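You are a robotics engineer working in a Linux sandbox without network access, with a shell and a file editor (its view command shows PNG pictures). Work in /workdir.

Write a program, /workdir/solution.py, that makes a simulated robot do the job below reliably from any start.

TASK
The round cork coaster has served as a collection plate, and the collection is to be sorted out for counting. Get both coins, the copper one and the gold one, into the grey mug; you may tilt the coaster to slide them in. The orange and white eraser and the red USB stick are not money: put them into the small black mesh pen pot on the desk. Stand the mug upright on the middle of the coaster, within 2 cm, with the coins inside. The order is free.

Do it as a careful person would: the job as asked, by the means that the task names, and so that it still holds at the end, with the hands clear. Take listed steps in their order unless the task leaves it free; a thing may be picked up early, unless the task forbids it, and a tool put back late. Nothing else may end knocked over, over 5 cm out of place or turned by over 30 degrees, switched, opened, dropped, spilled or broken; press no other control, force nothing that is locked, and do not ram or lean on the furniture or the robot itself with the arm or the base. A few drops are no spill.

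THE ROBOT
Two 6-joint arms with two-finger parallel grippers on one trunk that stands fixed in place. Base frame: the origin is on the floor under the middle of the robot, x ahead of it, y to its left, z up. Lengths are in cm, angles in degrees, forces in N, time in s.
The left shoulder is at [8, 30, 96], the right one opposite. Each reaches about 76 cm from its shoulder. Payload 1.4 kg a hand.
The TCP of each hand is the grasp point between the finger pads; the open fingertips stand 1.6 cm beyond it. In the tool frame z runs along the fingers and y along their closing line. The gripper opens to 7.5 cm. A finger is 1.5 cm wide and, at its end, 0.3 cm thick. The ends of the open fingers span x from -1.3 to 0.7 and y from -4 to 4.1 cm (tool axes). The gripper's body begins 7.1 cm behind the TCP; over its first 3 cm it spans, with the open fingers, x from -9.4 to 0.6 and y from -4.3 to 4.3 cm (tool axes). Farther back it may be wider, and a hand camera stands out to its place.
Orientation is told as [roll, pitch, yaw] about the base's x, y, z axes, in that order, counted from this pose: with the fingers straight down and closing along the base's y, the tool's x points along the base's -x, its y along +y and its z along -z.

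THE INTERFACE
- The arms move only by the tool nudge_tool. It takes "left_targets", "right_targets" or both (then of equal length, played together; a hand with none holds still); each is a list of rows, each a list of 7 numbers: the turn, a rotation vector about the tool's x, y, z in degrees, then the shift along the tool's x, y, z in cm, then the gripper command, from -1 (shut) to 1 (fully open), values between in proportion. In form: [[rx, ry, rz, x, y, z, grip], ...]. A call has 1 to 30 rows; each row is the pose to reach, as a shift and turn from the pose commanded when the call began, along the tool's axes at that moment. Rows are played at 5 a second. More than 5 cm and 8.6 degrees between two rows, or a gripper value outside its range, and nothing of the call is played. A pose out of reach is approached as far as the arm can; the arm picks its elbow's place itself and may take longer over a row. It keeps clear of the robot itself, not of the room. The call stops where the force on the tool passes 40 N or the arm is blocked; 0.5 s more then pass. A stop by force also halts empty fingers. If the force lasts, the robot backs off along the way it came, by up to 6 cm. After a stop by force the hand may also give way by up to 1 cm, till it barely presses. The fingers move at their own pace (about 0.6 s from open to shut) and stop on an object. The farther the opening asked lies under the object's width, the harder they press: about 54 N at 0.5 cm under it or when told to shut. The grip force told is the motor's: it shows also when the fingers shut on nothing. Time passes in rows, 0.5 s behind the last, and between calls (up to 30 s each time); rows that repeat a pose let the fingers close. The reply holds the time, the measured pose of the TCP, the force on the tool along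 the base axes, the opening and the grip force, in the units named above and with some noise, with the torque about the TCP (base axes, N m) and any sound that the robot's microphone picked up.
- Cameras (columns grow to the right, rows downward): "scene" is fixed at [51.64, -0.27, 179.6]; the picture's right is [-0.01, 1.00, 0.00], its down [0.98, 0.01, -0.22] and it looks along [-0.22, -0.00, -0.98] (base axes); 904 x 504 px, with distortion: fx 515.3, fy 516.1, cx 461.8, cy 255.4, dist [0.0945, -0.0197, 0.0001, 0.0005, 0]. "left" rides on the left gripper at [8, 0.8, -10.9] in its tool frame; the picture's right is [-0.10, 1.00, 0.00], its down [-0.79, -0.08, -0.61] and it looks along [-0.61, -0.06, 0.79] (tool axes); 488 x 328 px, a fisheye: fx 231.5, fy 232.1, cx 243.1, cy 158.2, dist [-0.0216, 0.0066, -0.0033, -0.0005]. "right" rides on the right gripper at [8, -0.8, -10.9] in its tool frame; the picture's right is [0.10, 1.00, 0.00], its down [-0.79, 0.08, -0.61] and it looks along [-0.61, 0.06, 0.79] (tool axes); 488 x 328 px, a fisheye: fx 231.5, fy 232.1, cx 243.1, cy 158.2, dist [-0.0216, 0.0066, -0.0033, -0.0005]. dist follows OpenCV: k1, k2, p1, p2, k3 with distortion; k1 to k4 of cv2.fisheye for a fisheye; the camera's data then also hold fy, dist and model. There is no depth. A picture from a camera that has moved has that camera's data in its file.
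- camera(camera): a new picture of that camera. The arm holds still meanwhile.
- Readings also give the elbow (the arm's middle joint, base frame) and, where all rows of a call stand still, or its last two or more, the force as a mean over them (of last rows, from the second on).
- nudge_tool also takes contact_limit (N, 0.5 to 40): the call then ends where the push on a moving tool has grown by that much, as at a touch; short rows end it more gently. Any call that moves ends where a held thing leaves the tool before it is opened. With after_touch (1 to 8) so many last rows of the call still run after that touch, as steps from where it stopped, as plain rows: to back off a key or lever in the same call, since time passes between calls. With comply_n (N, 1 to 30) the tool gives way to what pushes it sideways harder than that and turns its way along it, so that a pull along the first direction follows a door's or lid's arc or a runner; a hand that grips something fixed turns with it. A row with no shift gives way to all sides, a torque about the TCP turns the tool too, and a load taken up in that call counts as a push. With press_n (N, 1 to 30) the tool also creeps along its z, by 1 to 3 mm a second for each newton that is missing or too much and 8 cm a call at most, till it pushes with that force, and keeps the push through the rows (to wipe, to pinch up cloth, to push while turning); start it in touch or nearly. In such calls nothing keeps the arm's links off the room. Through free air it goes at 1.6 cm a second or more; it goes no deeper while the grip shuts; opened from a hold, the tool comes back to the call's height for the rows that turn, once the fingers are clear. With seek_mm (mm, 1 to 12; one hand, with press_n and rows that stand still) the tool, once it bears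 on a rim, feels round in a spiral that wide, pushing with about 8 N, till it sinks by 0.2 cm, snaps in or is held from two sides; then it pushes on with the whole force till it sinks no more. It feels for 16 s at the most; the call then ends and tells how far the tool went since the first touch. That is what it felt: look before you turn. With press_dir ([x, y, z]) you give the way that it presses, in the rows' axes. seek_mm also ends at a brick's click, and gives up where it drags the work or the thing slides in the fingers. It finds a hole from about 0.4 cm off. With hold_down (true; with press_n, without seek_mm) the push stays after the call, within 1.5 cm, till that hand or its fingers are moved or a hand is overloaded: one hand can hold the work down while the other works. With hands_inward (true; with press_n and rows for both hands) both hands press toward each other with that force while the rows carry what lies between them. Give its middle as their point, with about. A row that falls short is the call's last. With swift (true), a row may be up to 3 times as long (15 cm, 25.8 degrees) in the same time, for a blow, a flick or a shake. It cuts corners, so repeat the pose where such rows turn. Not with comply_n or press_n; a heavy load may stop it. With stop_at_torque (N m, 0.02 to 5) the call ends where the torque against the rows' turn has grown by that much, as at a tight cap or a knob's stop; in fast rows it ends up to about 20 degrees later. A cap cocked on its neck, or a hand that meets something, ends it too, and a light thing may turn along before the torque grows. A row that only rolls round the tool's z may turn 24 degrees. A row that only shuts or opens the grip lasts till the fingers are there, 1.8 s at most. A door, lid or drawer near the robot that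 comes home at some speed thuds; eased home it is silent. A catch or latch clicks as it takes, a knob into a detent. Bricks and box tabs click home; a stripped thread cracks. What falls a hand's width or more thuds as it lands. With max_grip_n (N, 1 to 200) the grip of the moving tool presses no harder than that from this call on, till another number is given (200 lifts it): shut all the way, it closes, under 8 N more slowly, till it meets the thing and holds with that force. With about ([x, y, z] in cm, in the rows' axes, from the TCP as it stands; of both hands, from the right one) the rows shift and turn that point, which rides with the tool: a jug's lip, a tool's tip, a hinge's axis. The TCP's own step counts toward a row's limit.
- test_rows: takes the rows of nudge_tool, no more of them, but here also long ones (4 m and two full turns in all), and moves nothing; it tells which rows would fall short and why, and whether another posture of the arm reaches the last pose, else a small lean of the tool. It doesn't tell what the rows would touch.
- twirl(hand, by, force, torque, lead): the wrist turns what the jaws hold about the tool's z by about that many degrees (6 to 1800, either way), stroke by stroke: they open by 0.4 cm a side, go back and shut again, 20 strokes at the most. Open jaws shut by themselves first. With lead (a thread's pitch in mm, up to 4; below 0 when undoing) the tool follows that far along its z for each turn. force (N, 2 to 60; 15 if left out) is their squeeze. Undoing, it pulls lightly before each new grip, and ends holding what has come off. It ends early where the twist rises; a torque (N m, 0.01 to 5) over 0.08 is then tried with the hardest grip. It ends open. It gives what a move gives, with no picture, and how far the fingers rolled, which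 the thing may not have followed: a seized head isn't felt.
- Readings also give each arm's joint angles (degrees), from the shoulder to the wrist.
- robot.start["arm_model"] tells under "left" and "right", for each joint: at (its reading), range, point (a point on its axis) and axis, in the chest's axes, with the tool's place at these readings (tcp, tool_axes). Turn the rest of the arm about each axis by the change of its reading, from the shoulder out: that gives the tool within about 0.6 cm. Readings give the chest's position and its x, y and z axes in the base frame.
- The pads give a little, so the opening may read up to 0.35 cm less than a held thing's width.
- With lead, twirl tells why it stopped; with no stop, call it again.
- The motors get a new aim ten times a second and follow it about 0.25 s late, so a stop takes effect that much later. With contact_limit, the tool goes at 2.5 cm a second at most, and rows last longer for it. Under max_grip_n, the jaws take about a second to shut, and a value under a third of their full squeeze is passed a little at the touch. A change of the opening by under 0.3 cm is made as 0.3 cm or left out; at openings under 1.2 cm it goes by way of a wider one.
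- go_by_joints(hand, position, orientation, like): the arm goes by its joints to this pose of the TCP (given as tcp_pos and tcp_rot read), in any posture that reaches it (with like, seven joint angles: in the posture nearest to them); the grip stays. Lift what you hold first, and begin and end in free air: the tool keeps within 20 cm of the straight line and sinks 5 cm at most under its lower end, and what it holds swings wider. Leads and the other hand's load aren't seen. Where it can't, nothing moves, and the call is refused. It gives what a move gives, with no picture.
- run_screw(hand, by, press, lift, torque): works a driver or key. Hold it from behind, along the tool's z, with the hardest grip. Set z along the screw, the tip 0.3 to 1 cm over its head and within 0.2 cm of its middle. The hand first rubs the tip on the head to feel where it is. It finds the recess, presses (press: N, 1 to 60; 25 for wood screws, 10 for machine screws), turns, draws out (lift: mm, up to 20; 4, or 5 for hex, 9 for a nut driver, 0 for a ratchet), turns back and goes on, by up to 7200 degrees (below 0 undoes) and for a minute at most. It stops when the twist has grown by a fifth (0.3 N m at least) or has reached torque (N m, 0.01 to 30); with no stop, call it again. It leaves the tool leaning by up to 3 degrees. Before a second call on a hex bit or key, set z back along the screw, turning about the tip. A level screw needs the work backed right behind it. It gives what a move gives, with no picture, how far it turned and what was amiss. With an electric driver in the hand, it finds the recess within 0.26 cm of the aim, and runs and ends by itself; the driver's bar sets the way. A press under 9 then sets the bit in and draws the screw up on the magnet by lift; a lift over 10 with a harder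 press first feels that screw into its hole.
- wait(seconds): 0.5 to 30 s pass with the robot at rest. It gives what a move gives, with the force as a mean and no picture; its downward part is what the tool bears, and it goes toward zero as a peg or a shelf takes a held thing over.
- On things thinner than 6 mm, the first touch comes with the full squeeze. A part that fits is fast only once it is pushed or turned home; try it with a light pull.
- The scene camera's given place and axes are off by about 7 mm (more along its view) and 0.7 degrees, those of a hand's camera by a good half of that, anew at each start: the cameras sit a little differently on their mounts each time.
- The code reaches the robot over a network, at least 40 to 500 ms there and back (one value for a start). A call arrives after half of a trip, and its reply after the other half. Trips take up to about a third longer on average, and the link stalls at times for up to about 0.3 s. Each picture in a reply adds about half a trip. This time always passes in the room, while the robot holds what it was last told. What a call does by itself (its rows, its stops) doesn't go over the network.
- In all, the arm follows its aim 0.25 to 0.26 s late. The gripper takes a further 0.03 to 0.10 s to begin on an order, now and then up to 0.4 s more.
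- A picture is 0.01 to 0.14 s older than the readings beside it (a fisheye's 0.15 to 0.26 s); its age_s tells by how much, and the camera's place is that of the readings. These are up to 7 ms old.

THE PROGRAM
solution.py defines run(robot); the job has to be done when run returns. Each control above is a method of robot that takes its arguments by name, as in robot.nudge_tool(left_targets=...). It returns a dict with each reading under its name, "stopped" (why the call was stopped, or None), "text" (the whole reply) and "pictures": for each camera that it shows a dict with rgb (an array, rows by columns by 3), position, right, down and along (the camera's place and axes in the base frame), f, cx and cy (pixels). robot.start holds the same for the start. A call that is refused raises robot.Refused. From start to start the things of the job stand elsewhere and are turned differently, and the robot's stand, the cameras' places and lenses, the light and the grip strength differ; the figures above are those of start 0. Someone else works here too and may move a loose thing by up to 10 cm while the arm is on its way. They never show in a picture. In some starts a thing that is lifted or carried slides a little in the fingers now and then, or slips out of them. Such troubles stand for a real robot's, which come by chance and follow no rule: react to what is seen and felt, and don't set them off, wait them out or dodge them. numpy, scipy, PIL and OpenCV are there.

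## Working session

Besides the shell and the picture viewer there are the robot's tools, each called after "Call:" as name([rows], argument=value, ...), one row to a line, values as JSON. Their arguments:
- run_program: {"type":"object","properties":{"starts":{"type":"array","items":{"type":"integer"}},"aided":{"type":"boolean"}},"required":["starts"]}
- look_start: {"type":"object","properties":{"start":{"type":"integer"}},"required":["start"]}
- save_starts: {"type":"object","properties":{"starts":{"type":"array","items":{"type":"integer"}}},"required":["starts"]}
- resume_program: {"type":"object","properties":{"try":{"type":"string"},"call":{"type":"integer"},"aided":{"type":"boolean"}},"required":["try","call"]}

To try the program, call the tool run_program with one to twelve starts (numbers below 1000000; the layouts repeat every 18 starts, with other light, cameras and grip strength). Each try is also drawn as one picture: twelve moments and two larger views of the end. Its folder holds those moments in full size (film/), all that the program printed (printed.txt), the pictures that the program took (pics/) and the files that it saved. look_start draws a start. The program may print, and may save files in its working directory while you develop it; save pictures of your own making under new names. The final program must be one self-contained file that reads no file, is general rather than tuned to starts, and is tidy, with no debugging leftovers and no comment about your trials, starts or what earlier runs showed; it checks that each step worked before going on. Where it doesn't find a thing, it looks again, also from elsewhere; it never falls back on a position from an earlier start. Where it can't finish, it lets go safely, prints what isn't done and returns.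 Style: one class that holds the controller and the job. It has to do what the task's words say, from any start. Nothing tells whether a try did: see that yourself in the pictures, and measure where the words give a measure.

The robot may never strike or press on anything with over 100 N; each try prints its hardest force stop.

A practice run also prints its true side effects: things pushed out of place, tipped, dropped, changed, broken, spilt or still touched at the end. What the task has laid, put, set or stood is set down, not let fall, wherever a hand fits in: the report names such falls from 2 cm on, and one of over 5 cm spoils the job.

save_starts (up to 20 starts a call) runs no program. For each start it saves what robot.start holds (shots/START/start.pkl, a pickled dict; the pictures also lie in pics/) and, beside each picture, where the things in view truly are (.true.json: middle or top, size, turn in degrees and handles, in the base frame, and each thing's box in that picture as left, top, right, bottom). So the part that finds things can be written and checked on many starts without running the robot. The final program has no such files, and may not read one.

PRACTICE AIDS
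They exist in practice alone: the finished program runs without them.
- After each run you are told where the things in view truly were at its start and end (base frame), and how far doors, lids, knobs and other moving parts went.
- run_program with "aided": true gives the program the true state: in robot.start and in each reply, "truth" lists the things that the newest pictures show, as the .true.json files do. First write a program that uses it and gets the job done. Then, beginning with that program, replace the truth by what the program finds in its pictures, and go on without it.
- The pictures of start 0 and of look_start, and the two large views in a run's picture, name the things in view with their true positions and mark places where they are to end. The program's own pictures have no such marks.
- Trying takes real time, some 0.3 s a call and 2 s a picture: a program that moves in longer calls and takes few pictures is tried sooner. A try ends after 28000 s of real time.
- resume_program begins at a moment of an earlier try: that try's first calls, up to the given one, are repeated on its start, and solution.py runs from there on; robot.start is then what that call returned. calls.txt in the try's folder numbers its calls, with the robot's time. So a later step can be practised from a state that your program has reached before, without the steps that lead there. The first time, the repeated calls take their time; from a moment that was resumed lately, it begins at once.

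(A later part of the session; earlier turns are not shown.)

Call:
run_program(starts=[2000,2001,2002,2003,2004,2005,2006,2007,2008,2009,2010,2011], aided=false)

```text
start 2000: the program ran to its end; ended at 283 s after 221 calls; force stops 0; side effects: none; picture: runs/033_start2000/film.png
truly, at the start (base frame, cm): coin middle [46.4, 21.2, 75.7], turned 32.0 degrees; mug middle [45.7, 1.8, 79.7], turned -90.0 degrees; coin middle [49.8, 23.3, 75.7], turned 32.0 degrees; eraser middle [58.6, -4.2, 75.6], turned 167.0 degrees; pen pot middle [50.1, -20.5, 79.9], turned 143.0 degrees; red usb stick middle [46.5, -8.5, 75.4], turned 98.0 degrees; coaster top [47.8, 22.7, 75.6], turned 32.0 degrees; coaster middle [47.8, 22.7, 75.3], turned 32.0 degrees; socket block switch middle [47.8, -55.0, 79.1], turned to 7.0 degrees (shut -7.0, open 7.0); pen middle [68.3, 15.0, 75.5], turned -88.0 degrees; mouse dock plug middle [63.4, -55.0, 80.5], turned -90.0 degrees; paint brush middle [71.7, -21.5, 75.8], turned -99.0 degrees; buckle watch strap middle [72.3, 26.8, 75.2], turned to 0.9 degrees (shut -20.0, open 75.0); smart watch middle [72.5, 21.5, 75.5], turned 2.0 degrees; mouse dock lead middle [70.3, -45.7, 76.3]; blue phone middle [72.2, 40.5, 75.4], turned 11.0 degrees
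truly, at the end (base frame, cm): coin middle [47.3, 24.0, 76.4], turned 103.0 degrees; mug middle [48.4, 20.9, 80.3], turned -101.0 degrees; coin middle [48.7, 23.0, 76.6], turned -54.0 degrees; eraser middle [50.3, -21.2, 76.6], turned 22.0 degrees; pen pot middle [50.1, -20.4, 79.9], turned 143.0 degrees; red usb stick middle [49.9, -18.5, 75.8], turned 102.0 degrees; coaster top [48.0, 22.4, 75.6], turned 32.0 degrees; coaster middle [48.0, 22.4, 75.3], turned 32.0 degrees; socket block switch middle [47.8, -55.0, 79.1], turned to 7.0 degrees (shut -7.0, open 7.0); pen middle [68.3, 15.0, 75.5], turned -88.0 degrees; mouse dock plug middle [63.4, -55.0, 80.5], turned -90.0 degrees; paint brush middle [71.7, -21.5, 75.8], turned -99.0 degrees; buckle watch strap middle [72.3, 26.8, 75.2], turned to 0.9 degrees (shut -20.0, open 75.0); smart watch middle [72.5, 21.5, 75.5], turned 2.0 degrees; mouse dock lead middle [70.3, -45.7, 76.3]; blue phone middle [72.2, 40.5, 75.4], turned 11.0 degrees
truly, parts that move: socket block switch turns from -7 (shut) to 7 (open) degrees: 7 at the start, 7 to 7 on the way, 7 at the end; buckle watch strap turns from -20 (shut) to 75 (open) degrees: 0.9 at the start, 0.9 to 0.9 on the way, 0.9 at the end; earbud case lid turns from 0 (shut) to 105 (open) degrees: -0 at the start, -0 to -0 on the way, -0 at the end; long watch strap turns from -20 (shut) to 75 (open) degrees: 0.8 at the start, 0.8 to 0.8 on the way, 0.8 at the end; space bar slides from 0 (shut) to 4 (open) mm: -0 at the start, -0 to -0 on the way, -0 at the end; control key slides from 0 (shut) to 4 (open) mm: -0 at the start, -0 to -0 on the way, -0 at the end; alt key slides from 0 (shut) to 4 (open) mm: -0 at the start, -0 to -0 on the way, -0 at the end; second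 alt key slides from 0 (shut) to 4 (open) mm: -0 at the start, -0 to -0 on the way, -0 at the end
The job is done.

start 2001: the program ran to its end; ended at 254 s after 221 calls; force stops 0; side effects: none; picture: runs/033_start2001/film.png
truly, at the start (base frame, cm): coin middle [25.4, 3.6, 75.7], turned -144.0 degrees; mug middle [41.2, -4.3, 79.7], turned -45.0 degrees; coin middle [22.1, 1.2, 75.7], turned -144.0 degrees; eraser middle [50.6, -7.1, 75.6], turned -142.0 degrees; pen pot middle [61.9, -24.1, 79.9], turned 95.0 degrees; red usb stick middle [45.9, -22.6, 75.4], turned 143.0 degrees; coaster top [24.0, 2.0, 75.6], turned -144.0 degrees; buckle watch strap middle [39.2, 20.6, 75.2], turned to 0.9 degrees (shut -20.0, open 75.0); blue phone middle [29.5, 30.2, 75.4], turned 56.0 degrees; phone charging disc middle [56.0, 35.5, 88.1], turned to -0.0 degrees (shut 0.0, open 73.0); smart watch middle [43.1, 17.0, 75.5], turned 47.0 degrees; charging stand middle [58.9, 34.6, 81.7], turned -34.0 degrees; long watch strap middle [47.9, 12.5, 75.2], turned to 0.8 degrees (shut -20.0, open 75.0); pen middle [44.8, 9.4, 75.5], turned -43.0 degrees; control key middle [57.0, 14.9, 77.6], slid to -0.0 (shut 0.0, open 0.4); caps lock key middle [60.1, 17.2, 77.7], slid to -0.0 (shut 0.0, open 0.4)
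truly, at the end (base frame, cm): coin middle [22.0, 1.3, 76.4], turned 26.0 degrees; mug middle [24.7, 1.0, 80.3], turned -48.0 degrees; coin middle [23.7, 2.4, 76.5], turned -158.0 degrees; eraser middle [61.8, -24.5, 76.0], turned 6.0 degrees; pen pot middle [61.8, -24.1, 79.9], turned 94.0 degrees; red usb stick middle [61.6, -22.2, 75.8], turned -73.0 degrees; coaster top [24.4, 1.8, 75.6], turned -145.0 degrees; buckle watch strap middle [39.2, 20.6, 75.2], turned to 0.9 degrees (shut -20.0, open 75.0); blue phone middle [29.5, 30.2, 75.4], turned 56.0 degrees; phone charging disc middle [56.0, 35.5, 88.1], turned to -0.0 degrees (shut 0.0, open 73.0); smart watch middle [43.1, 17.0, 75.5], turned 47.0 degrees; charging stand middle [58.9, 34.6, 81.7], turned -34.0 degrees; long watch strap middle [47.9, 12.5, 75.2], turned to 0.8 degrees (shut -20.0, open 75.0); pen middle [44.8, 9.4, 75.5], turned -43.0 degrees; control key middle [57.0, 14.9, 77.6], slid to -0.0 (shut 0.0, open 0.4); caps lock key middle [60.1, 17.2, 77.7], slid to -0.0 (shut 0.0, open 0.4)
truly, parts that move: buckle watch strap turns from -20 (shut) to 75 (open) degrees: 0.9 at the start, 0.9 to 0.9 on the way, 0.9 at the end; phone charging disc turns from 0 (shut) to 73 (open) degrees: -0 at the start, -0 to -0 on the way, -0 at the end; long watch strap turns from -20 (shut) to 75 (open) degrees: 0.8 at the start, 0.8 to 0.8 on the way, 0.8 at the end; control key slides from 0 (shut) to 4 (open) mm: -0 at the start, -0 to -0 on the way, -0 at the end; caps lock key slides from 0 (shut) to 4 (open) mm: -0 at the start, -0 to -0 on the way, -0 at the end; earbud case lid turns from 0 (shut) to 105 (open) degrees: -0 at the start, -0 to -0 on the way, -0 at the end; space bar slides from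 0 (shut) to 4 (open) mm: -0 at the start, -0 to -0 on the way, -0 at the end; second control key slides from 0 (shut) to 4 (open) mm: -0 at the start, -0 to -0 on the way, -0 at the end
The job is done.

start 2002: the program ran to its end; ended at 293 s after 242 calls; force stops 0; side effects: none; picture: runs/033_start2002/film.png
truly, at the start (base frame, cm): coin middle [29.8, 14.5, 75.7], turned 7.0 degrees; mug middle [44.8, 3.6, 79.7], turned -45.0 degrees; coin middle [33.7, 15.0, 75.7], turned 7.0 degrees; eraser middle [60.2, -0.8, 75.6], turned -25.0 degrees; pen pot middle [56.5, -11.7, 79.9], turned -111.0 degrees; red usb stick middle [45.9, -8.5, 75.4], turned 143.0 degrees; coaster top [31.7, 15.3, 75.6], turned 7.0 degrees; smart watch middle [43.1, 31.1, 75.5], turned 47.0 degrees; buckle watch strap middle [39.2, 34.8, 75.2], turned to 0.9 degrees (shut -20.0, open 75.0); pen middle [44.8, 23.5, 75.5], turned -43.0 degrees; long watch strap middle [47.9, 26.7, 75.2], turned to 0.8 degrees (shut -20.0, open 75.0); control key middle [57.0, 29.1, 77.6], slid to -0.0 (shut 0.0, open 0.4); coaster middle [31.7, 15.3, 75.3], turned 7.0 degrees; system key middle [58.6, 27.3, 77.6], slid to -0.0 (shut 0.0, open 0.4); blue phone middle [29.5, 44.3, 75.4], turned 56.0 degrees; shift key middle [59.1, 29.7, 77.6], slid to -0.0 (shut 0.0, open 0.4)
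truly, at the end (base frame, cm): coin middle [28.5, 15.2, 76.5], turned -126.0 degrees; mug middle [31.8, 13.9, 80.3], turned -48.0 degrees; coin middle [30.4, 15.7, 76.4], turned 0.0 degrees; eraser middle [56.8, -11.5, 76.0], turned 140.0 degrees; pen pot middle [56.8, -11.8, 79.9], turned -111.0 degrees; red usb stick middle [57.5, -11.0, 77.0], turned -132.0 degrees; coaster top [31.4, 14.9, 75.6], turned 6.0 degrees; smart watch middle [43.1, 31.1, 75.5], turned 47.0 degrees; buckle watch strap middle [39.2, 34.8, 75.2], turned to 0.9 degrees (shut -20.0, open 75.0); pen middle [44.8, 23.5, 75.5], turned -43.0 degrees; long watch strap middle [47.9, 26.7, 75.2], turned to 0.8 degrees (shut -20.0, open 75.0); control key middle [57.0, 29.1, 77.6], slid to -0.0 (shut 0.0, open 0.4); coaster middle [31.4, 14.9, 75.3], turned 6.0 degrees; system key middle [58.6, 27.3, 77.6], slid to -0.0 (shut 0.0, open 0.4); blue phone middle [29.5, 44.3, 75.4], turned 56.0 degrees; shift key middle [59.1, 29.7, 77.6], slid to -0.0 (shut 0.0, open 0.4)
truly, parts that move: buckle watch strap turns from -20 (shut) to 75 (open) degrees: 0.9 at the start, 0.9 to 0.9 on the way, 0.9 at the end; long watch strap turns from -20 (shut) to 75 (open) degrees: 0.8 at the start, 0.8 to 0.8 on the way, 0.8 at the end; control key slides from 0 (shut) to 4 (open) mm: -0 at the start, -0 to -0 on the way, -0 at the end; system key slides from 0 (shut) to 4 (open) mm: -0 at the start, -0 to -0 on the way, -0 at the end; shift key slides from 0 (shut) to 4 (open) mm: -0 at the start, -0 to -0 on the way, -0 at the end; earbud case lid turns from 0 (shut) to 105 (open) degrees: -0 at the start, -0 to -0 on the way, -0 at the end; second alt key slides from 0 (shut) to 4 (open) mm: -0 at the start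, -0 to -0 on the way, -0 at the end; function key slides from 0 (shut) to 4 (open) mm: -0 at the start, -0 to -0 on the way, -0 at the end
The job is done.

start 2003: the program ran to its end; ended at 267 s after 239 calls; force stops 0; side effects: none; picture: runs/033_start2003/film.png
truly, at the start (base frame, cm): coin middle [28.9, 11.7, 75.7], turned -148.0 degrees; mug middle [39.1, -5.7, 79.7], turned -45.0 degrees; coin middle [25.5, 9.5, 75.7], turned -148.0 degrees; eraser middle [54.0, -1.1, 75.6], turned 173.0 degrees; pen pot middle [60.8, -20.1, 79.9], turned -69.0 degrees; red usb stick middle [45.9, -15.6, 75.4], turned 143.0 degrees; coaster top [27.4, 10.2, 75.6], turned -148.0 degrees; buckle watch strap middle [39.2, 27.7, 75.2], turned to 0.9 degrees (shut -20.0, open 75.0); smart watch middle [43.1, 24.0, 75.5], turned 47.0 degrees; blue phone middle [29.5, 37.3, 75.4], turned 56.0 degrees; long watch strap middle [47.9, 19.6, 75.2], turned to 0.8 degrees (shut -20.0, open 75.0); pen middle [44.8, 16.5, 75.5], turned -43.0 degrees; control key middle [57.0, 22.0, 77.6], slid to -0.0 (shut 0.0, open 0.4); shift key middle [59.1, 22.6, 77.6], slid to -0.0 (shut 0.0, open 0.4); caps lock key middle [60.1, 24.2, 77.7], slid to -0.0 (shut 0.0, open 0.4); system key middle [58.6, 20.2, 77.6], slid to -0.0 (shut 0.0, open 0.4)
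truly, at the end (base frame, cm): coin middle [26.2, 11.0, 76.4], turned -160.0 degrees; mug middle [27.8, 9.3, 80.3], turned -52.0 degrees; coin middle [26.6, 10.8, 76.6], turned -150.0 degrees; eraser middle [60.5, -20.9, 76.0], turned -11.0 degrees; pen pot middle [60.7, -20.1, 79.9], turned -69.0 degrees; red usb stick middle [59.8, -17.8, 77.5], turned -52.0 degrees; coaster top [26.0, 10.4, 75.6], turned -156.0 degrees; buckle watch strap middle [39.2, 27.7, 75.2], turned to 0.9 degrees (shut -20.0, open 75.0); smart watch middle [43.1, 24.0, 75.5], turned 47.0 degrees; blue phone middle [29.5, 37.3, 75.4], turned 56.0 degrees; long watch strap middle [47.9, 19.6, 75.2], turned to 0.8 degrees (shut -20.0, open 75.0); pen middle [44.8, 16.5, 75.5], turned -43.0 degrees; phone charging disc middle [56.0, 42.6, 88.1], turned to -0.0 degrees (shut 0.0, open 73.0); control key middle [57.0, 22.0, 77.6], slid to -0.0 (shut 0.0, open 0.4); shift key middle [59.1, 22.6, 77.6], slid to -0.0 (shut 0.0, open 0.4); caps lock key middle [60.1, 24.2, 77.7], slid to -0.0 (shut 0.0, open 0.4)
truly, parts that move: buckle watch strap turns from -20 (shut) to 75 (open) degrees: 0.9 at the start, 0.9 to 0.9 on the way, 0.9 at the end; long watch strap turns from -20 (shut) to 75 (open) degrees: 0.8 at the start, 0.8 to 0.8 on the way, 0.8 at the end; control key slides from 0 (shut) to 4 (open) mm: -0 at the start, -0 to -0 on the way, -0 at the end; shift key slides from 0 (shut) to 4 (open) mm: -0 at the start, -0 to -0 on the way, -0 at the end; caps lock key slides from 0 (shut) to 4 (open) mm: -0 at the start, -0 to -0 on the way, -0 at the end; system key slides from 0 (shut) to 4 (open) mm: -0 at the start, -0 to -0 on the way, -0 at the end; phone charging disc turns from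 0 (shut) to 73 (open) degrees: -0 at the start, -0 to -0 on the way, -0 at the end; earbud case lid turns from 0 (shut) to 105 (open) degrees: -0 at the start, -0 to -0 on the way, -0 at the end
The job is done.

start 2004: the program ran to its end; ended at 332 s after 266 calls; force stops 0; side effects: none; picture: runs/033_start2004/film.png
truly, at the start (base frame, cm): coin middle [23.1, 23.1, 75.7], turned -22.0 degrees; mug middle [39.0, -2.5, 79.7], turned -45.0 degrees; coin middle [26.8, 21.6, 75.7], turned -22.0 degrees; eraser middle [56.6, -7.7, 75.6], turned 60.0 degrees; pen pot middle [59.8, -20.0, 79.9], turned -61.0 degrees; red usb stick middle [45.9, -15.6, 75.4], turned 143.0 degrees; coaster top [25.2, 22.8, 75.6], turned -22.0 degrees; buckle watch strap middle [39.2, 27.7, 75.2], turned to 0.9 degrees (shut -20.0, open 75.0); smart watch middle [43.1, 24.0, 75.5], turned 47.0 degrees; blue phone middle [29.5, 37.3, 75.4], turned 56.0 degrees; long watch strap middle [47.9, 19.6, 75.2], turned to 0.8 degrees (shut -20.0, open 75.0); pen middle [44.8, 16.5, 75.5], turned -43.0 degrees; phone charging disc middle [56.0, 42.6, 88.1], turned to -0.0 degrees (shut 0.0, open 73.0); coaster middle [25.2, 22.8, 75.3], turned -22.0 degrees; control key middle [57.0, 22.0, 77.6], slid to -0.0 (shut 0.0, open 0.4); shift key middle [59.1, 22.6, 77.6], slid to -0.0 (shut 0.0, open 0.4)
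truly, at the end (base frame, cm): coin middle [25.5, 24.3, 76.6], turned 35.0 degrees; mug middle [24.6, 21.0, 80.3], turned -91.0 degrees; coin middle [24.7, 22.9, 76.4], turned -75.0 degrees; eraser middle [63.0, -15.6, 76.0], turned -146.0 degrees; pen pot middle [63.2, -16.1, 79.9], turned -61.0 degrees; red usb stick middle [63.5, -15.9, 77.0], turned -68.0 degrees; coaster top [25.0, 22.8, 75.6], turned -22.0 degrees; buckle watch strap middle [39.2, 27.7, 75.2], turned to 0.9 degrees (shut -20.0, open 75.0); smart watch middle [43.1, 24.0, 75.5], turned 47.0 degrees; blue phone middle [29.5, 37.3, 75.4], turned 56.0 degrees; long watch strap middle [47.9, 19.6, 75.2], turned to 0.8 degrees (shut -20.0, open 75.0); pen middle [44.8, 16.5, 75.5], turned -43.0 degrees; phone charging disc middle [56.0, 42.6, 88.1], turned to -0.0 degrees (shut 0.0, open 73.0); coaster middle [25.0, 22.8, 75.3], turned -22.0 degrees; control key middle [57.0, 22.0, 77.6], slid to -0.0 (shut 0.0, open 0.4); shift key middle [59.1, 22.6, 77.6], slid to -0.0 (shut 0.0, open 0.4)
truly, parts that move: buckle watch strap turns from -20 (shut) to 75 (open) degrees: 0.9 at the start, 0.9 to 0.9 on the way, 0.9 at the end; long watch strap turns from -20 (shut) to 75 (open) degrees: 0.8 at the start, 0.8 to 0.8 on the way, 0.8 at the end; phone charging disc turns from 0 (shut) to 73 (open) degrees: -0 at the start, -0 to -0 on the way, -0 at the end; control key slides from 0 (shut) to 4 (open) mm: -0 at the start, -0 to -0 on the way, -0 at the end; shift key slides from 0 (shut) to 4 (open) mm: -0 at the start, -0 to -0 on the way, -0 at the end; system key slides from 0 (shut) to 4 (open) mm: -0 at the start, -0 to -0 on the way, -0 at the end; earbud case lid turns from 0 (shut) to 105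 (open) degrees: -0 at the start, -0 to -0 on the way, -0 at the end; alt key slides from 0 (shut) to 4 (open) mm: -0 at the start, -0 to -0 on the way, -0 at the end
The job is done.

start 2005: the program ran to its end; ended at 259 s after 224 calls; force stops 0; side effects: none; picture: runs/033_start2005/film.png
truly, at the start (base frame, cm): coin middle [25.1, -3.5, 75.7], turned 21.0 degrees; mug middle [38.7, 3.0, 79.7], turned -45.0 degrees; coin middle [28.8, -2.1, 75.7], turned 21.0 degrees; eraser middle [58.2, -12.2, 75.6], turned -2.0 degrees; pen pot middle [59.3, -28.9, 79.9], turned -12.0 degrees; red usb stick middle [45.9, -22.6, 75.4], turned 143.0 degrees; coaster top [26.8, -2.3, 75.6], turned 21.0 degrees; buckle watch strap middle [39.2, 20.6, 75.2], turned to 0.9 degrees (shut -20.0, open 75.0); blue phone middle [29.5, 30.2, 75.4], turned 56.0 degrees; phone charging disc middle [56.0, 35.5, 88.1], turned to -0.0 degrees (shut 0.0, open 73.0); smart watch middle [43.1, 17.0, 75.5], turned 47.0 degrees; charging stand middle [58.9, 34.6, 81.7], turned -34.0 degrees; long watch strap middle [47.9, 12.5, 75.2], turned to 0.8 degrees (shut -20.0, open 75.0); pen middle [44.8, 9.4, 75.5], turned -43.0 degrees; control key middle [57.0, 14.9, 77.6], slid to -0.0 (shut 0.0, open 0.4); caps lock key middle [60.1, 17.2, 77.7], slid to -0.0 (shut 0.0, open 0.4)
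truly, at the end (base frame, cm): coin middle [27.3, -2.1, 76.4], turned -6.0 degrees; mug middle [27.4, -3.7, 80.3], turned -72.0 degrees; coin middle [27.2, -1.1, 76.6], turned -49.0 degrees; eraser middle [59.2, -29.5, 76.0], turned -155.0 degrees; pen pot middle [59.2, -29.0, 79.9], turned -13.0 degrees; red usb stick middle [59.1, -29.6, 77.0], turned 128.0 degrees; coaster top [27.1, -2.4, 75.6], turned 21.0 degrees; buckle watch strap middle [39.2, 20.6, 75.2], turned to 0.9 degrees (shut -20.0, open 75.0); blue phone middle [29.5, 30.2, 75.4], turned 56.0 degrees; phone charging disc middle [56.0, 35.5, 88.1], turned to -0.0 degrees (shut 0.0, open 73.0); smart watch middle [43.1, 17.0, 75.5], turned 47.0 degrees; charging stand middle [58.9, 34.6, 81.7], turned -34.0 degrees; long watch strap middle [47.9, 12.5, 75.2], turned to 0.8 degrees (shut -20.0, open 75.0); pen middle [44.8, 9.4, 75.5], turned -43.0 degrees; control key middle [57.0, 14.9, 77.6], slid to -0.0 (shut 0.0, open 0.4); caps lock key middle [60.1, 17.2, 77.7], slid to -0.0 (shut 0.0, open 0.4)
truly, parts that move: buckle watch strap turns from -20 (shut) to 75 (open) degrees: 0.9 at the start, 0.9 to 0.9 on the way, 0.9 at the end; phone charging disc turns from 0 (shut) to 73 (open) degrees: -0 at the start, -0 to -0 on the way, -0 at the end; long watch strap turns from -20 (shut) to 75 (open) degrees: 0.8 at the start, 0.8 to 0.8 on the way, 0.8 at the end; control key slides from 0 (shut) to 4 (open) mm: -0 at the start, -0 to -0 on the way, -0 at the end; caps lock key slides from 0 (shut) to 4 (open) mm: -0 at the start, -0 to -0 on the way, -0 at the end; earbud case lid turns from 0 (shut) to 105 (open) degrees: -0 at the start, -0 to -0 on the way, -0 at the end; system key slides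 from 0 (shut) to 4 (open) mm: -0 at the start, -0 to -0 on the way, -0 at the end; shift key slides from 0 (shut) to 4 (open) mm: -0 at the start, -0 to -0 on the way, -0 at the end
Setback: the right hand doesn't see the pen pot.
The job is done.

start 2006: the program ran to its end; ended at 295 s after 237 calls; force stops 0; side effects: none; picture: runs/033_start2006/film.png
truly, at the start (base frame, cm): coin middle [33.9, 0.1, 75.7], turned 8.0 degrees; mug middle [46.5, -8.5, 79.7], turned -45.0 degrees; coin middle [37.8, 0.6, 75.7], turned 8.0 degrees; eraser middle [60.7, -7.1, 75.6], turned 46.0 degrees; pen pot middle [61.9, -30.1, 79.9], turned -97.0 degrees; red usb stick middle [49.4, -19.1, 75.4], turned 143.0 degrees; coaster top [35.8, 0.8, 75.6], turned 8.0 degrees; buckle watch strap middle [42.8, 24.1, 75.2], turned to 0.9 degrees (shut -20.0, open 75.0); blue phone middle [33.0, 33.7, 75.4], turned 56.0 degrees; smart watch middle [46.7, 20.5, 75.5], turned 47.0 degrees; phone charging disc middle [59.5, 39.0, 88.1], turned to -0.0 degrees (shut 0.0, open 73.0); long watch strap middle [51.4, 16.1, 75.2], turned to 0.8 degrees (shut -20.0, open 75.0); pen middle [48.3, 12.9, 75.5], turned -43.0 degrees; control key middle [60.5, 18.5, 77.6], slid to -0.0 (shut 0.0, open 0.4); charging stand middle [62.4, 38.2, 81.7], turned -34.0 degrees; shift key middle [62.6, 19.1, 77.6], slid to -0.0 (shut 0.0, open 0.4)
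truly, at the end (base frame, cm): coin middle [35.0, 0.9, 76.4], turned 2.0 degrees; mug middle [36.2, 0.1, 80.3], turned -52.0 degrees; coin middle [35.1, 1.2, 76.6], turned -5.0 degrees; eraser middle [61.6, -30.0, 76.0], turned 141.0 degrees; pen pot middle [61.8, -30.1, 79.9], turned -97.0 degrees; red usb stick middle [63.0, -30.7, 77.0], turned -149.0 degrees; coaster top [35.5, 1.2, 75.6], turned 8.0 degrees; buckle watch strap middle [42.8, 24.1, 75.2], turned to 0.9 degrees (shut -20.0, open 75.0); blue phone middle [33.0, 33.7, 75.4], turned 56.0 degrees; smart watch middle [46.7, 20.5, 75.5], turned 47.0 degrees; phone charging disc middle [59.5, 39.0, 88.1], turned to -0.0 degrees (shut 0.0, open 73.0); long watch strap middle [51.4, 16.1, 75.2], turned to 0.8 degrees (shut -20.0, open 75.0); pen middle [48.3, 12.9, 75.5], turned -43.0 degrees; control key middle [60.5, 18.5, 77.6], slid to -0.0 (shut 0.0, open 0.4); charging stand middle [62.4, 38.2, 81.7], turned -34.0 degrees; shift key middle [62.6, 19.1, 77.6], slid to -0.0 (shut 0.0, open 0.4)
truly, parts that move: buckle watch strap turns from -20 (shut) to 75 (open) degrees: 0.9 at the start, 0.9 to 0.9 on the way, 0.9 at the end; phone charging disc turns from 0 (shut) to 73 (open) degrees: -0 at the start, -0 to -0 on the way, -0 at the end; long watch strap turns from -20 (shut) to 75 (open) degrees: 0.8 at the start, 0.8 to 0.8 on the way, 0.8 at the end; control key slides from 0 (shut) to 4 (open) mm: -0 at the start, -0 to -0 on the way, -0 at the end; shift key slides from 0 (shut) to 4 (open) mm: -0 at the start, -0 to -0 on the way, -0 at the end; earbud case lid turns from 0 (shut) to 105 (open) degrees: -0 at the start, -0 to -0 on the way, -0 at the end; space bar slides from 0 (shut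) to 4 (open) mm: -0 at the start, -0 to -0 on the way, -0 at the end; second alt key slides from 0 (shut) to 4 (open) mm: -0 at the start, -0 to -0 on the way, -0 at the end
Setback: the right hand doesn't see the pen pot.
The job is done.

start 2007: the program ran to its end; ended at 314 s after 256 calls; force stops 0; side effects: none; picture: runs/033_start2007/film.png
truly, at the start (base frame, cm): coin middle [22.0, -7.5, 75.7], turned -1.0 degrees; mug middle [35.4, -28.2, 79.7], turned -90.0 degrees; coin middle [26.0, -7.5, 75.7], turned -1.0 degrees; eraser middle [38.1, -58.9, 75.6], turned -88.0 degrees; pen pot middle [30.9, -50.2, 79.9], turned -92.0 degrees; red usb stick middle [21.5, -48.5, 75.4], turned 98.0 degrees; coaster top [24.0, -7.0, 75.6], turned -1.0 degrees; desk lamp middle [39.6, 39.2, 95.5], turned 85.0 degrees; pen middle [43.3, -25.0, 75.5], turned -88.0 degrees; earbud case lid middle [45.5, -40.0, 77.1], turned to -0.0 degrees (shut 0.0, open 105.0); long watch strap middle [47.7, -25.0, 75.2], turned to 0.8 degrees (shut -20.0, open 75.0); earbud case middle [45.5, -40.0, 75.8], turned -98.0 degrees; desk lamp switch middle [33.5, 44.0, 77.2], slid to -0.0 (shut 0.0, open 0.2); smart watch middle [47.5, -18.5, 75.5], turned 2.0 degrees; control key middle [55.9, -29.8, 77.6], slid to -0.0 (shut 0.0, open 0.4); system key middle [55.8, -32.1, 77.6], slid to -0.0 (shut 0.0, open 0.4)
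truly, at the end (base frame, cm): coin middle [23.3, -5.3, 76.6], turned 27.0 degrees; mug middle [23.3, -5.6, 80.3], turned -77.0 degrees; eraser middle [36.4, -44.8, 76.0], turned 119.0 degrees; pen pot middle [36.0, -44.8, 79.9], turned -94.0 degrees; red usb stick middle [35.9, -45.5, 77.0], turned 29.0 degrees; coaster top [22.9, -3.5, 75.6], turned -4.0 degrees; desk lamp middle [39.6, 39.2, 95.5], turned 85.0 degrees; pen middle [43.3, -25.0, 75.5], turned -88.0 degrees; earbud case lid middle [45.5, -40.0, 77.1], turned to -0.0 degrees (shut 0.0, open 105.0); long watch strap middle [47.7, -25.0, 75.2], turned to 0.8 degrees (shut -20.0, open 75.0); earbud case middle [45.5, -40.0, 75.8], turned -98.0 degrees; smart watch middle [47.5, -18.5, 75.5], turned 2.0 degrees; control key middle [55.9, -29.8, 77.6], slid to -0.0 (shut 0.0, open 0.4); system key middle [55.8, -32.1, 77.6], slid to -0.0 (shut 0.0, open 0.4); alt key middle [55.7, -34.5, 77.6], slid to -0.0 (shut 0.0, open 0.4); shift key middle [57.7, -30.8, 77.6], slid to -0.0 (shut 0.0, open 0.4)
truly, parts that move: earbud case lid turns from 0 (shut) to 105 (open) degrees: -0 at the start, -0 to -0 on the way, -0 at the end; long watch strap turns from -20 (shut) to 75 (open) degrees: 0.8 at the start, 0.8 to 0.8 on the way, 0.8 at the end; desk lamp switch slides from 0 (shut) to 2 (open) mm: -0 at the start, -0 to -0 on the way, -0 at the end; control key slides from 0 (shut) to 4 (open) mm: -0 at the start, -0 to -0 on the way, -0 at the end; system key slides from 0 (shut) to 4 (open) mm: -0 at the start, -0 to -0 on the way, -0 at the end; buckle watch strap turns from -20 (shut) to 75 (open) degrees: 0.9 at the start, 0.9 to 0.9 on the way, 0.9 at the end; alt key slides from 0 (shut) to 4 (open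) mm: -0 at the start, -0 to -0 on the way, -0 at the end; shift key slides from 0 (shut) to 4 (open) mm: -0 at the start, -0 to -0 on the way, -0 at the end
The job is done.

start 2008: the program ran to its end; ended at 277 s after 218 calls; force stops 0; side effects: none; picture: runs/033_start2008/film.png
truly, at the start (base frame, cm): coin middle [26.6, 14.0, 75.7], turned 6.0 degrees; mug middle [43.3, -1.4, 79.7], turned -45.0 degrees; coin middle [30.6, 14.4, 75.7], turned 6.0 degrees; eraser middle [60.3, -3.6, 75.6], turned 135.0 degrees; pen pot middle [53.2, -21.8, 79.9], turned 125.0 degrees; red usb stick middle [45.9, -15.6, 75.4], turned 143.0 degrees; coaster top [28.6, 14.7, 75.6], turned 6.0 degrees; buckle watch strap middle [39.2, 27.7, 75.2], turned to 0.9 degrees (shut -20.0, open 75.0); smart watch middle [43.1, 24.0, 75.5], turned 47.0 degrees; blue phone middle [29.5, 37.3, 75.4], turned 56.0 degrees; long watch strap middle [47.9, 19.6, 75.2], turned to 0.8 degrees (shut -20.0, open 75.0); pen middle [44.8, 16.5, 75.5], turned -43.0 degrees; phone charging disc middle [56.0, 42.6, 88.1], turned to -0.0 degrees (shut 0.0, open 73.0); control key middle [57.0, 22.0, 77.6], slid to -0.0 (shut 0.0, open 0.4); coaster middle [28.6, 14.7, 75.3], turned 6.0 degrees; shift key middle [59.1, 22.6, 77.6], slid to -0.0 (shut 0.0, open 0.4)
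truly, at the end (base frame, cm): coin middle [26.3, 15.9, 76.6], turned 126.0 degrees; mug middle [28.9, 13.5, 80.3], turned -50.0 degrees; coin middle [27.5, 15.2, 76.4], turned 3.0 degrees; eraser middle [53.1, -21.8, 76.5], turned -130.0 degrees; pen pot middle [53.1, -21.9, 79.9], turned 125.0 degrees; red usb stick middle [54.4, -23.7, 76.3], turned 127.0 degrees; coaster top [28.6, 14.2, 75.6], turned 6.0 degrees; buckle watch strap middle [39.2, 27.7, 75.2], turned to 0.9 degrees (shut -20.0, open 75.0); smart watch middle [43.1, 24.0, 75.5], turned 47.0 degrees; blue phone middle [29.5, 37.3, 75.4], turned 56.0 degrees; long watch strap middle [47.9, 19.6, 75.2], turned to 0.8 degrees (shut -20.0, open 75.0); pen middle [44.8, 16.5, 75.5], turned -43.0 degrees; phone charging disc middle [56.0, 42.6, 88.1], turned to -0.0 degrees (shut 0.0, open 73.0); control key middle [57.0, 22.0, 77.6], slid to -0.0 (shut 0.0, open 0.4); coaster middle [28.6, 14.2, 75.3], turned 6.0 degrees; shift key middle [59.1, 22.6, 77.6], slid to -0.0 (shut 0.0, open 0.4)
truly, parts that move: buckle watch strap turns from -20 (shut) to 75 (open) degrees: 0.9 at the start, 0.9 to 0.9 on the way, 0.9 at the end; long watch strap turns from -20 (shut) to 75 (open) degrees: 0.8 at the start, 0.8 to 0.8 on the way, 0.8 at the end; phone charging disc turns from 0 (shut) to 73 (open) degrees: -0 at the start, -0 to -0 on the way, -0 at the end; control key slides from 0 (shut) to 4 (open) mm: -0 at the start, -0 to -0 on the way, -0 at the end; shift key slides from 0 (shut) to 4 (open) mm: -0 at the start, -0 to -0 on the way, -0 at the end; earbud case lid turns from 0 (shut) to 105 (open) degrees: -0 at the start, -0 to -0 on the way, -0 at the end; alt key slides from 0 (shut) to 4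 (open) mm: -0 at the start, -0 to -0 on the way, -0 at the end; system key slides from 0 (shut) to 4 (open) mm: -0 at the start, -0 to -0 on the way, -0 at the end
The job is done.

start 2009: the program ran to its end; ended at 282 s after 233 calls; force stops 0; side effects: none; picture: runs/033_start2009/film.png
truly, at the start (base frame, cm): coin middle [25.2, 25.8, 75.7], turned -124.0 degrees; mug middle [37.8, 7.1, 79.7], turned -45.0 degrees; coin middle [23.0, 22.4, 75.7], turned -124.0 degrees; eraser middle [52.7, 2.5, 75.6], turned 159.0 degrees; pen pot middle [56.7, -11.3, 79.9], turned 162.0 degrees; red usb stick middle [42.4, -12.0, 75.4], turned 143.0 degrees; coaster top [24.5, 23.8, 75.6], turned -124.0 degrees; smart watch middle [39.6, 27.6, 75.5], turned 47.0 degrees; buckle watch strap middle [35.7, 31.2, 75.2], turned to 0.9 degrees (shut -20.0, open 75.0); long watch strap middle [44.3, 23.2, 75.2], turned to 0.8 degrees (shut -20.0, open 75.0); pen middle [41.2, 20.0, 75.5], turned -43.0 degrees; control key middle [53.5, 25.5, 77.6], slid to -0.0 (shut 0.0, open 0.4); shift key middle [55.5, 26.1, 77.6], slid to -0.0 (shut 0.0, open 0.4); system key middle [55.1, 23.8, 77.6], slid to -0.0 (shut 0.0, open 0.4); caps lock key middle [56.6, 27.8, 77.7], slid to -0.0 (shut 0.0, open 0.4); phone charging disc middle [52.4, 46.1, 88.1], turned to -0.0 degrees (shut 0.0, open 73.0)
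truly, at the end (base frame, cm): mug middle [23.7, 22.5, 80.3], turned -100.0 degrees; coin middle [23.9, 24.2, 76.6], turned -174.0 degrees; eraser middle [56.7, -11.5, 76.0], turned -35.0 degrees; pen pot middle [56.8, -11.1, 79.9], turned 162.0 degrees; red usb stick middle [57.4, -9.2, 76.5], turned -125.0 degrees; smart watch middle [39.6, 27.6, 75.5], turned 47.0 degrees; buckle watch strap middle [35.7, 31.2, 75.2], turned to 0.9 degrees (shut -20.0, open 75.0); long watch strap middle [44.3, 23.2, 75.2], turned to 0.8 degrees (shut -20.0, open 75.0); pen middle [41.2, 20.0, 75.5], turned -43.0 degrees; control key middle [53.5, 25.5, 77.6], slid to -0.0 (shut 0.0, open 0.4); shift key middle [55.5, 26.1, 77.6], slid to -0.0 (shut 0.0, open 0.4); system key middle [55.1, 23.8, 77.6], slid to -0.0 (shut 0.0, open 0.4); caps lock key middle [56.6, 27.8, 77.7], slid to -0.0 (shut 0.0, open 0.4); tab key middle [57.8, 29.2, 77.8], slid to -0.0 (shut 0.0, open 0.4); coaster middle [24.4, 24.0, 75.3], turned -124.0 degrees; alt key middle [56.7, 22.0, 77.6], slid to -0.0 (shut 0.0, open 0.4)
truly, parts that move: buckle watch strap turns from -20 (shut) to 75 (open) degrees: 0.9 at the start, 0.9 to 0.9 on the way, 0.9 at the end; long watch strap turns from -20 (shut) to 75 (open) degrees: 0.8 at the start, 0.8 to 0.8 on the way, 0.8 at the end; control key slides from 0 (shut) to 4 (open) mm: -0 at the start, -0 to -0 on the way, -0 at the end; shift key slides from 0 (shut) to 4 (open) mm: -0 at the start, -0 to -0 on the way, -0 at the end; system key slides from 0 (shut) to 4 (open) mm: -0 at the start, -0 to -0 on the way, -0 at the end; caps lock key slides from 0 (shut) to 4 (open) mm: -0 at the start, -0 to -0 on the way, -0 at the end; phone charging disc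 turns from 0 (shut) to 73 (open) degrees: -0 at the start, -0 to -0 on the way, -0 at the end; earbud case lid turns from 0 (shut) to 105 (open) degrees: -0 at the start, -0 to -0 on the way, -0 at the end
The job is done.

start 2010: the program ran to its end; ended at 346 s after 267 calls; force stops 0; side effects: none; picture: runs/033_start2010/film.png
truly, at the start (base frame, cm): coin middle [35.2, 5.6, 75.7], turned 141.0 degrees; mug middle [47.6, 0.4, 79.7], turned -45.0 degrees; coin middle [32.1, 8.2, 75.7], turned 141.0 degrees; eraser middle [51.8, -10.2, 75.6], turned 94.0 degrees; pen pot middle [61.4, -14.4, 79.9], turned -51.0 degrees; red usb stick middle [42.4, -12.0, 75.4], turned 143.0 degrees; coaster top [33.4, 6.5, 75.6], turned 141.0 degrees; smart watch middle [39.6, 27.6, 75.5], turned 47.0 degrees; buckle watch strap middle [35.7, 31.2, 75.2], turned to 0.9 degrees (shut -20.0, open 75.0); long watch strap middle [44.3, 23.2, 75.2], turned to 0.8 degrees (shut -20.0, open 75.0); pen middle [41.2, 20.0, 75.5], turned -43.0 degrees; control key middle [53.5, 25.5, 77.6], slid to -0.0 (shut 0.0, open 0.4); shift key middle [55.5, 26.1, 77.6], slid to -0.0 (shut 0.0, open 0.4); system key middle [55.1, 23.8, 77.6], slid to -0.0 (shut 0.0, open 0.4); caps lock key middle [56.6, 27.8, 77.7], slid to -0.0 (shut 0.0, open 0.4); phone charging disc middle [52.4, 46.1, 88.1], turned to -0.0 degrees (shut 0.0, open 73.0)
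truly, at the end (base frame, cm): coin middle [32.9, 6.3, 76.5], turned -160.0 degrees; mug middle [33.5, 5.5, 80.3], turned -55.0 degrees; coin middle [32.3, 8.1, 76.4], turned 125.0 degrees; eraser middle [61.3, -14.3, 76.0], turned -154.0 degrees; pen pot middle [61.3, -14.4, 79.9], turned -50.0 degrees; red usb stick middle [61.2, -14.9, 77.0], turned 108.0 degrees; coaster top [32.5, 6.9, 75.6], turned 138.0 degrees; smart watch middle [39.6, 27.6, 75.5], turned 47.0 degrees; buckle watch strap middle [35.7, 31.2, 75.2], turned to 0.9 degrees (shut -20.0, open 75.0); long watch strap middle [44.3, 23.2, 75.2], turned to 0.8 degrees (shut -20.0, open 75.0); pen middle [41.2, 20.0, 75.5], turned -43.0 degrees; control key middle [53.5, 25.5, 77.6], slid to -0.0 (shut 0.0, open 0.4); shift key middle [55.5, 26.1, 77.6], slid to -0.0 (shut 0.0, open 0.4); system key middle [55.1, 23.8, 77.6], slid to -0.0 (shut 0.0, open 0.4); caps lock key middle [56.6, 27.8, 77.7], slid to -0.0 (shut 0.0, open 0.4); phone charging disc middle [52.4, 46.1, 88.1], turned to -0.0 degrees (shut 0.0, open 73.0)
truly, parts that move: buckle watch strap turns from -20 (shut) to 75 (open) degrees: 0.9 at the start, 0.9 to 0.9 on the way, 0.9 at the end; long watch strap turns from -20 (shut) to 75 (open) degrees: 0.8 at the start, 0.8 to 0.8 on the way, 0.8 at the end; control key slides from 0 (shut) to 4 (open) mm: -0 at the start, -0 to -0 on the way, -0 at the end; shift key slides from 0 (shut) to 4 (open) mm: -0 at the start, -0 to -0 on the way, -0 at the end; system key slides from 0 (shut) to 4 (open) mm: -0 at the start, -0 to -0 on the way, -0 at the end; caps lock key slides from 0 (shut) to 4 (open) mm: -0 at the start, -0 to -0 on the way, -0 at the end; phone charging disc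 turns from 0 (shut) to 73 (open) degrees: -0 at the start, -0 to -0 on the way, -0 at the end; earbud case lid turns from 0 (shut) to 105 (open) degrees: -0 at the start, -0 to -0 on the way, -0 at the end
Setback: the eraser slipped out of the fingers.
The job is done.

start 2011: the program ran to its end; ended at 236 s after 208 calls; force stops 0; side effects: none; picture: runs/033_start2011/film.png
truly, at the start (base frame, cm): coin middle [27.7, 11.9, 75.7], turned -172.0 degrees; mug middle [36.9, -5.5, 79.7], turned -45.0 degrees; coin middle [23.8, 11.3, 75.7], turned -172.0 degrees; eraser middle [51.9, 0.6, 75.6], turned 110.0 degrees; pen pot middle [61.4, -12.7, 79.9], turned -133.0 degrees; red usb stick middle [45.9, -15.6, 75.4], turned 143.0 degrees; coaster top [25.8, 11.1, 75.6], turned -172.0 degrees; buckle watch strap middle [39.2, 27.7, 75.2], turned to 0.9 degrees (shut -20.0, open 75.0); smart watch middle [43.1, 24.0, 75.5], turned 47.0 degrees; blue phone middle [29.5, 37.3, 75.4], turned 56.0 degrees; long watch strap middle [47.9, 19.6, 75.2], turned to 0.8 degrees (shut -20.0, open 75.0); pen middle [44.8, 16.5, 75.5], turned -43.0 degrees; phone charging disc middle [56.0, 42.6, 88.1], turned to -0.0 degrees (shut 0.0, open 73.0); control key middle [57.0, 22.0, 77.6], slid to -0.0 (shut 0.0, open 0.4); shift key middle [59.1, 22.6, 77.6], slid to -0.0 (shut 0.0, open 0.4); caps lock key middle [60.1, 24.2, 77.7], slid to -0.0 (shut 0.0, open 0.4)
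truly, at the end (base frame, cm): coin middle [25.5, 12.1, 76.4], turned 168.0 degrees; mug middle [26.1, 10.2, 80.3], turned -72.0 degrees; coin middle [25.9, 12.9, 76.6], turned -149.0 degrees; eraser middle [61.8, -13.1, 76.0], turned -110.0 degrees; pen pot middle [61.3, -12.9, 79.9], turned -133.0 degrees; red usb stick middle [62.6, -13.4, 77.0], turned 142.0 degrees; coaster top [25.8, 11.1, 75.6], turned -172.0 degrees; buckle watch strap middle [39.2, 27.7, 75.2], turned to 0.9 degrees (shut -20.0, open 75.0); smart watch middle [43.1, 24.0, 75.5], turned 47.0 degrees; blue phone middle [29.5, 37.3, 75.4], turned 56.0 degrees; long watch strap middle [47.9, 19.6, 75.2], turned to 0.8 degrees (shut -20.0, open 75.0); pen middle [44.8, 16.5, 75.5], turned -43.0 degrees; phone charging disc middle [56.0, 42.6, 88.1], turned to -0.0 degrees (shut 0.0, open 73.0); control key middle [57.0, 22.0, 77.6], slid to -0.0 (shut 0.0, open 0.4); shift key middle [59.1, 22.6, 77.6], slid to -0.0 (shut 0.0, open 0.4); caps lock key middle [60.1, 24.2, 77.7], slid to -0.0 (shut 0.0, open 0.4)
truly, parts that move: buckle watch strap turns from -20 (shut) to 75 (open) degrees: 0.9 at the start, 0.9 to 0.9 on the way, 0.9 at the end; long watch strap turns from -20 (shut) to 75 (open) degrees: 0.8 at the start, 0.8 to 0.8 on the way, 0.8 at the end; phone charging disc turns from 0 (shut) to 73 (open) degrees: -0 at the start, -0 to -0 on the way, -0 at the end; control key slides from 0 (shut) to 4 (open) mm: -0 at the start, -0 to -0 on the way, -0 at the end; shift key slides from 0 (shut) to 4 (open) mm: -0 at the start, -0 to -0 on the way, -0 at the end; caps lock key slides from 0 (shut) to 4 (open) mm: -0 at the start, -0 to -0 on the way, -0 at the end; earbud case lid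 turns from 0 (shut) to 105 (open) degrees: -0 at the start, -0 to -0 on the way, -0 at the end; alt key slides from 0 (shut) to 4 (open) mm: -0 at the start, -0 to -0 on the way, -0 at the end
The job is done.
```

```bash
cd /workdir; python3 - <<'EOF'
import numpy as np
D={ # mug middle, yaw, coaster, pot, eraser, usb, coins (from the run's report)
2000:((48.4,20.9),-101,(48.0,22.4),(50.1,-20.4),(50.3,-21.2),(49.9,-18.5),[(47.3,24.0),(48.7,23.0)]),
2001:((24.7,1.0),-48,(24.4,1.8),(61.8,-24.1),(61.8,-24.5),(61.6,-22.2),[(22.0,1.3),(23.7,2.4)]),
2002:((31.8,13.9),-48,(31.4,14.9),(56.8,-11.8),(56.8,-11.5),(57.5,-11.0),[(28.5,15.2),(30.4,15.7)]),
2003:((27.8,9.3),-52,(26.0,10.4),(60.7,-20.1),(60.5,-20.9),(59.8,-17.8),[(26.2,11.0),(26.6,10.8)]),
2004:((24.6,21.0),-91,(25.0,22.8),(63.2,-16.1),(63.0,-15.6),(63.5,-15.9),[(25.5,24.3),(24.7,22.9)]),
2005:((27.4,-3.7),-72,(27.1,-2.4),(59.2,-29.0),(59.2,-29.5),(59.1,-29.6),[(27.3,-2.1),(27.2,-1.1)]),
2006:((36.2,0.1),-52,(35.5,1.2),(61.8,-30.1),(61.6,-30.0),(63.0,-30.7),[(35.0,0.9),(35.1,1.2)]),
2007:((23.3,-5.6),-77,(22.9,-3.5),(36.0,-44.8),(36.4,-44.8),(35.9,-45.5),[(23.3,-5.3)]),
2008:((28.9,13.5),-50,(28.6,14.2),(53.1,-21.9),(53.1,-21.8),(54.4,-23.7),[(26.3,15.9),(27.5,15.2)]),
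2009:((23.7,22.5),-100,(24.4,24.0),(56.8,-11.1),(56.7,-11.5),(57.4,-9.2),[(23.9,24.2)]),
2010:((33.5,5.5),-55,(32.5,6.9),(61.3,-14.4),(61.3,-14.3),(61.2,-14.9),[(32.9,6.3),(32.3,8.1)]),
2011:((26.1,10.2),-72,(25.8,11.1),(61.3,-12.9),(61.8,-13.1),(62.6,-13.4),[(25.5,12.1),(25.9,12.9)])}
n=lambda a,b:round(float(np.linalg.norm(np.subtract(a,b))),1)
for s,(m,y,c,p,e,u,k) in D.items():
    f=np.array(m)-1.9*np.array([np.cos(np.radians(y)),np.sin(np.radians(y))])
    print(s,'foot',n(f,c),'outline',n(m,c),'coins from axis',[n(f,x) for x in k],'eraser',n(p,e),'usb',n(p,u))
EOF
head -3 runs/033_start2010/calls.txt | cut -c1-250; for s in 2000 2001 2002 2003 2004 2005 2006 2007 2008 2009 2010 2011; do echo $s $(grep -ci 'thud\|left the tool\|slip' runs/033_start$s/calls.txt) $(grep -c '1\.5' <(grep wait runs/033_start$s/calls.txt)); done; grep -n -i 'left the tool\|thud\|slip' runs/033_start2010/calls.txt | cut -c1-300; md5sum solution.py runs/033_start2000/solution.py
```

```text
2000 foot 0.8 outline 1.6 coins from axis [1.9, 0.2] eraser 0.8 usb 1.9
2001 foot 1.1 outline 0.9 coins from axis [1.8, 0.3] eraser 0.4 usb 1.9
2002 foot 1.0 outline 1.1 coins from axis [2.0, 0.4] eraser 0.3 usb 1.1
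2003 foot 0.7 outline 2.1 coins from axis [0.5, 0.0] eraser 0.8 usb 2.5
2004 foot 0.4 outline 1.8 coins from axis [1.6, 0.1] eraser 0.5 usb 0.4
2005 foot 0.6 outline 1.3 coins from axis [0.5, 0.9] eraser 0.5 usb 0.6
2006 foot 0.6 outline 1.3 coins from axis [0.7, 0.4] eraser 0.2 usb 1.3
2007 foot 0.3 outline 2.1 coins from axis [1.6] eraser 0.4 usb 0.7
2008 foot 1.2 outline 0.8 coins from axis [1.7, 0.3] eraser 0.1 usb 2.2
2009 foot 0.5 outline 1.7 coins from axis [0.2] eraser 0.4 usb 2.0
2010 foot 0.2 outline 1.7 coins from axis [0.9, 1.0] eraser 0.1 usb 0.5
2011 foot 1.0 outline 0.9 coins from axis [0.1, 1.0] eraser 0.5 usb 1.4
1 0.1 s camera
2 2.0 s nudge_tool
3 3.1 s wait
2000 0 0
2001 0 0
2002 0 0
2003 0 1
2004 0 0
2005 0 0
2006 0 0
2007 0 0
2008 0 0
2009 0 0
2010 0 0
2011 0 0
7998ec4e27b3035f71073492ec6fa57f  solution.py
7998ec4e27b3035f71073492ec6fa57f  runs/033_start2000/solution.py
```

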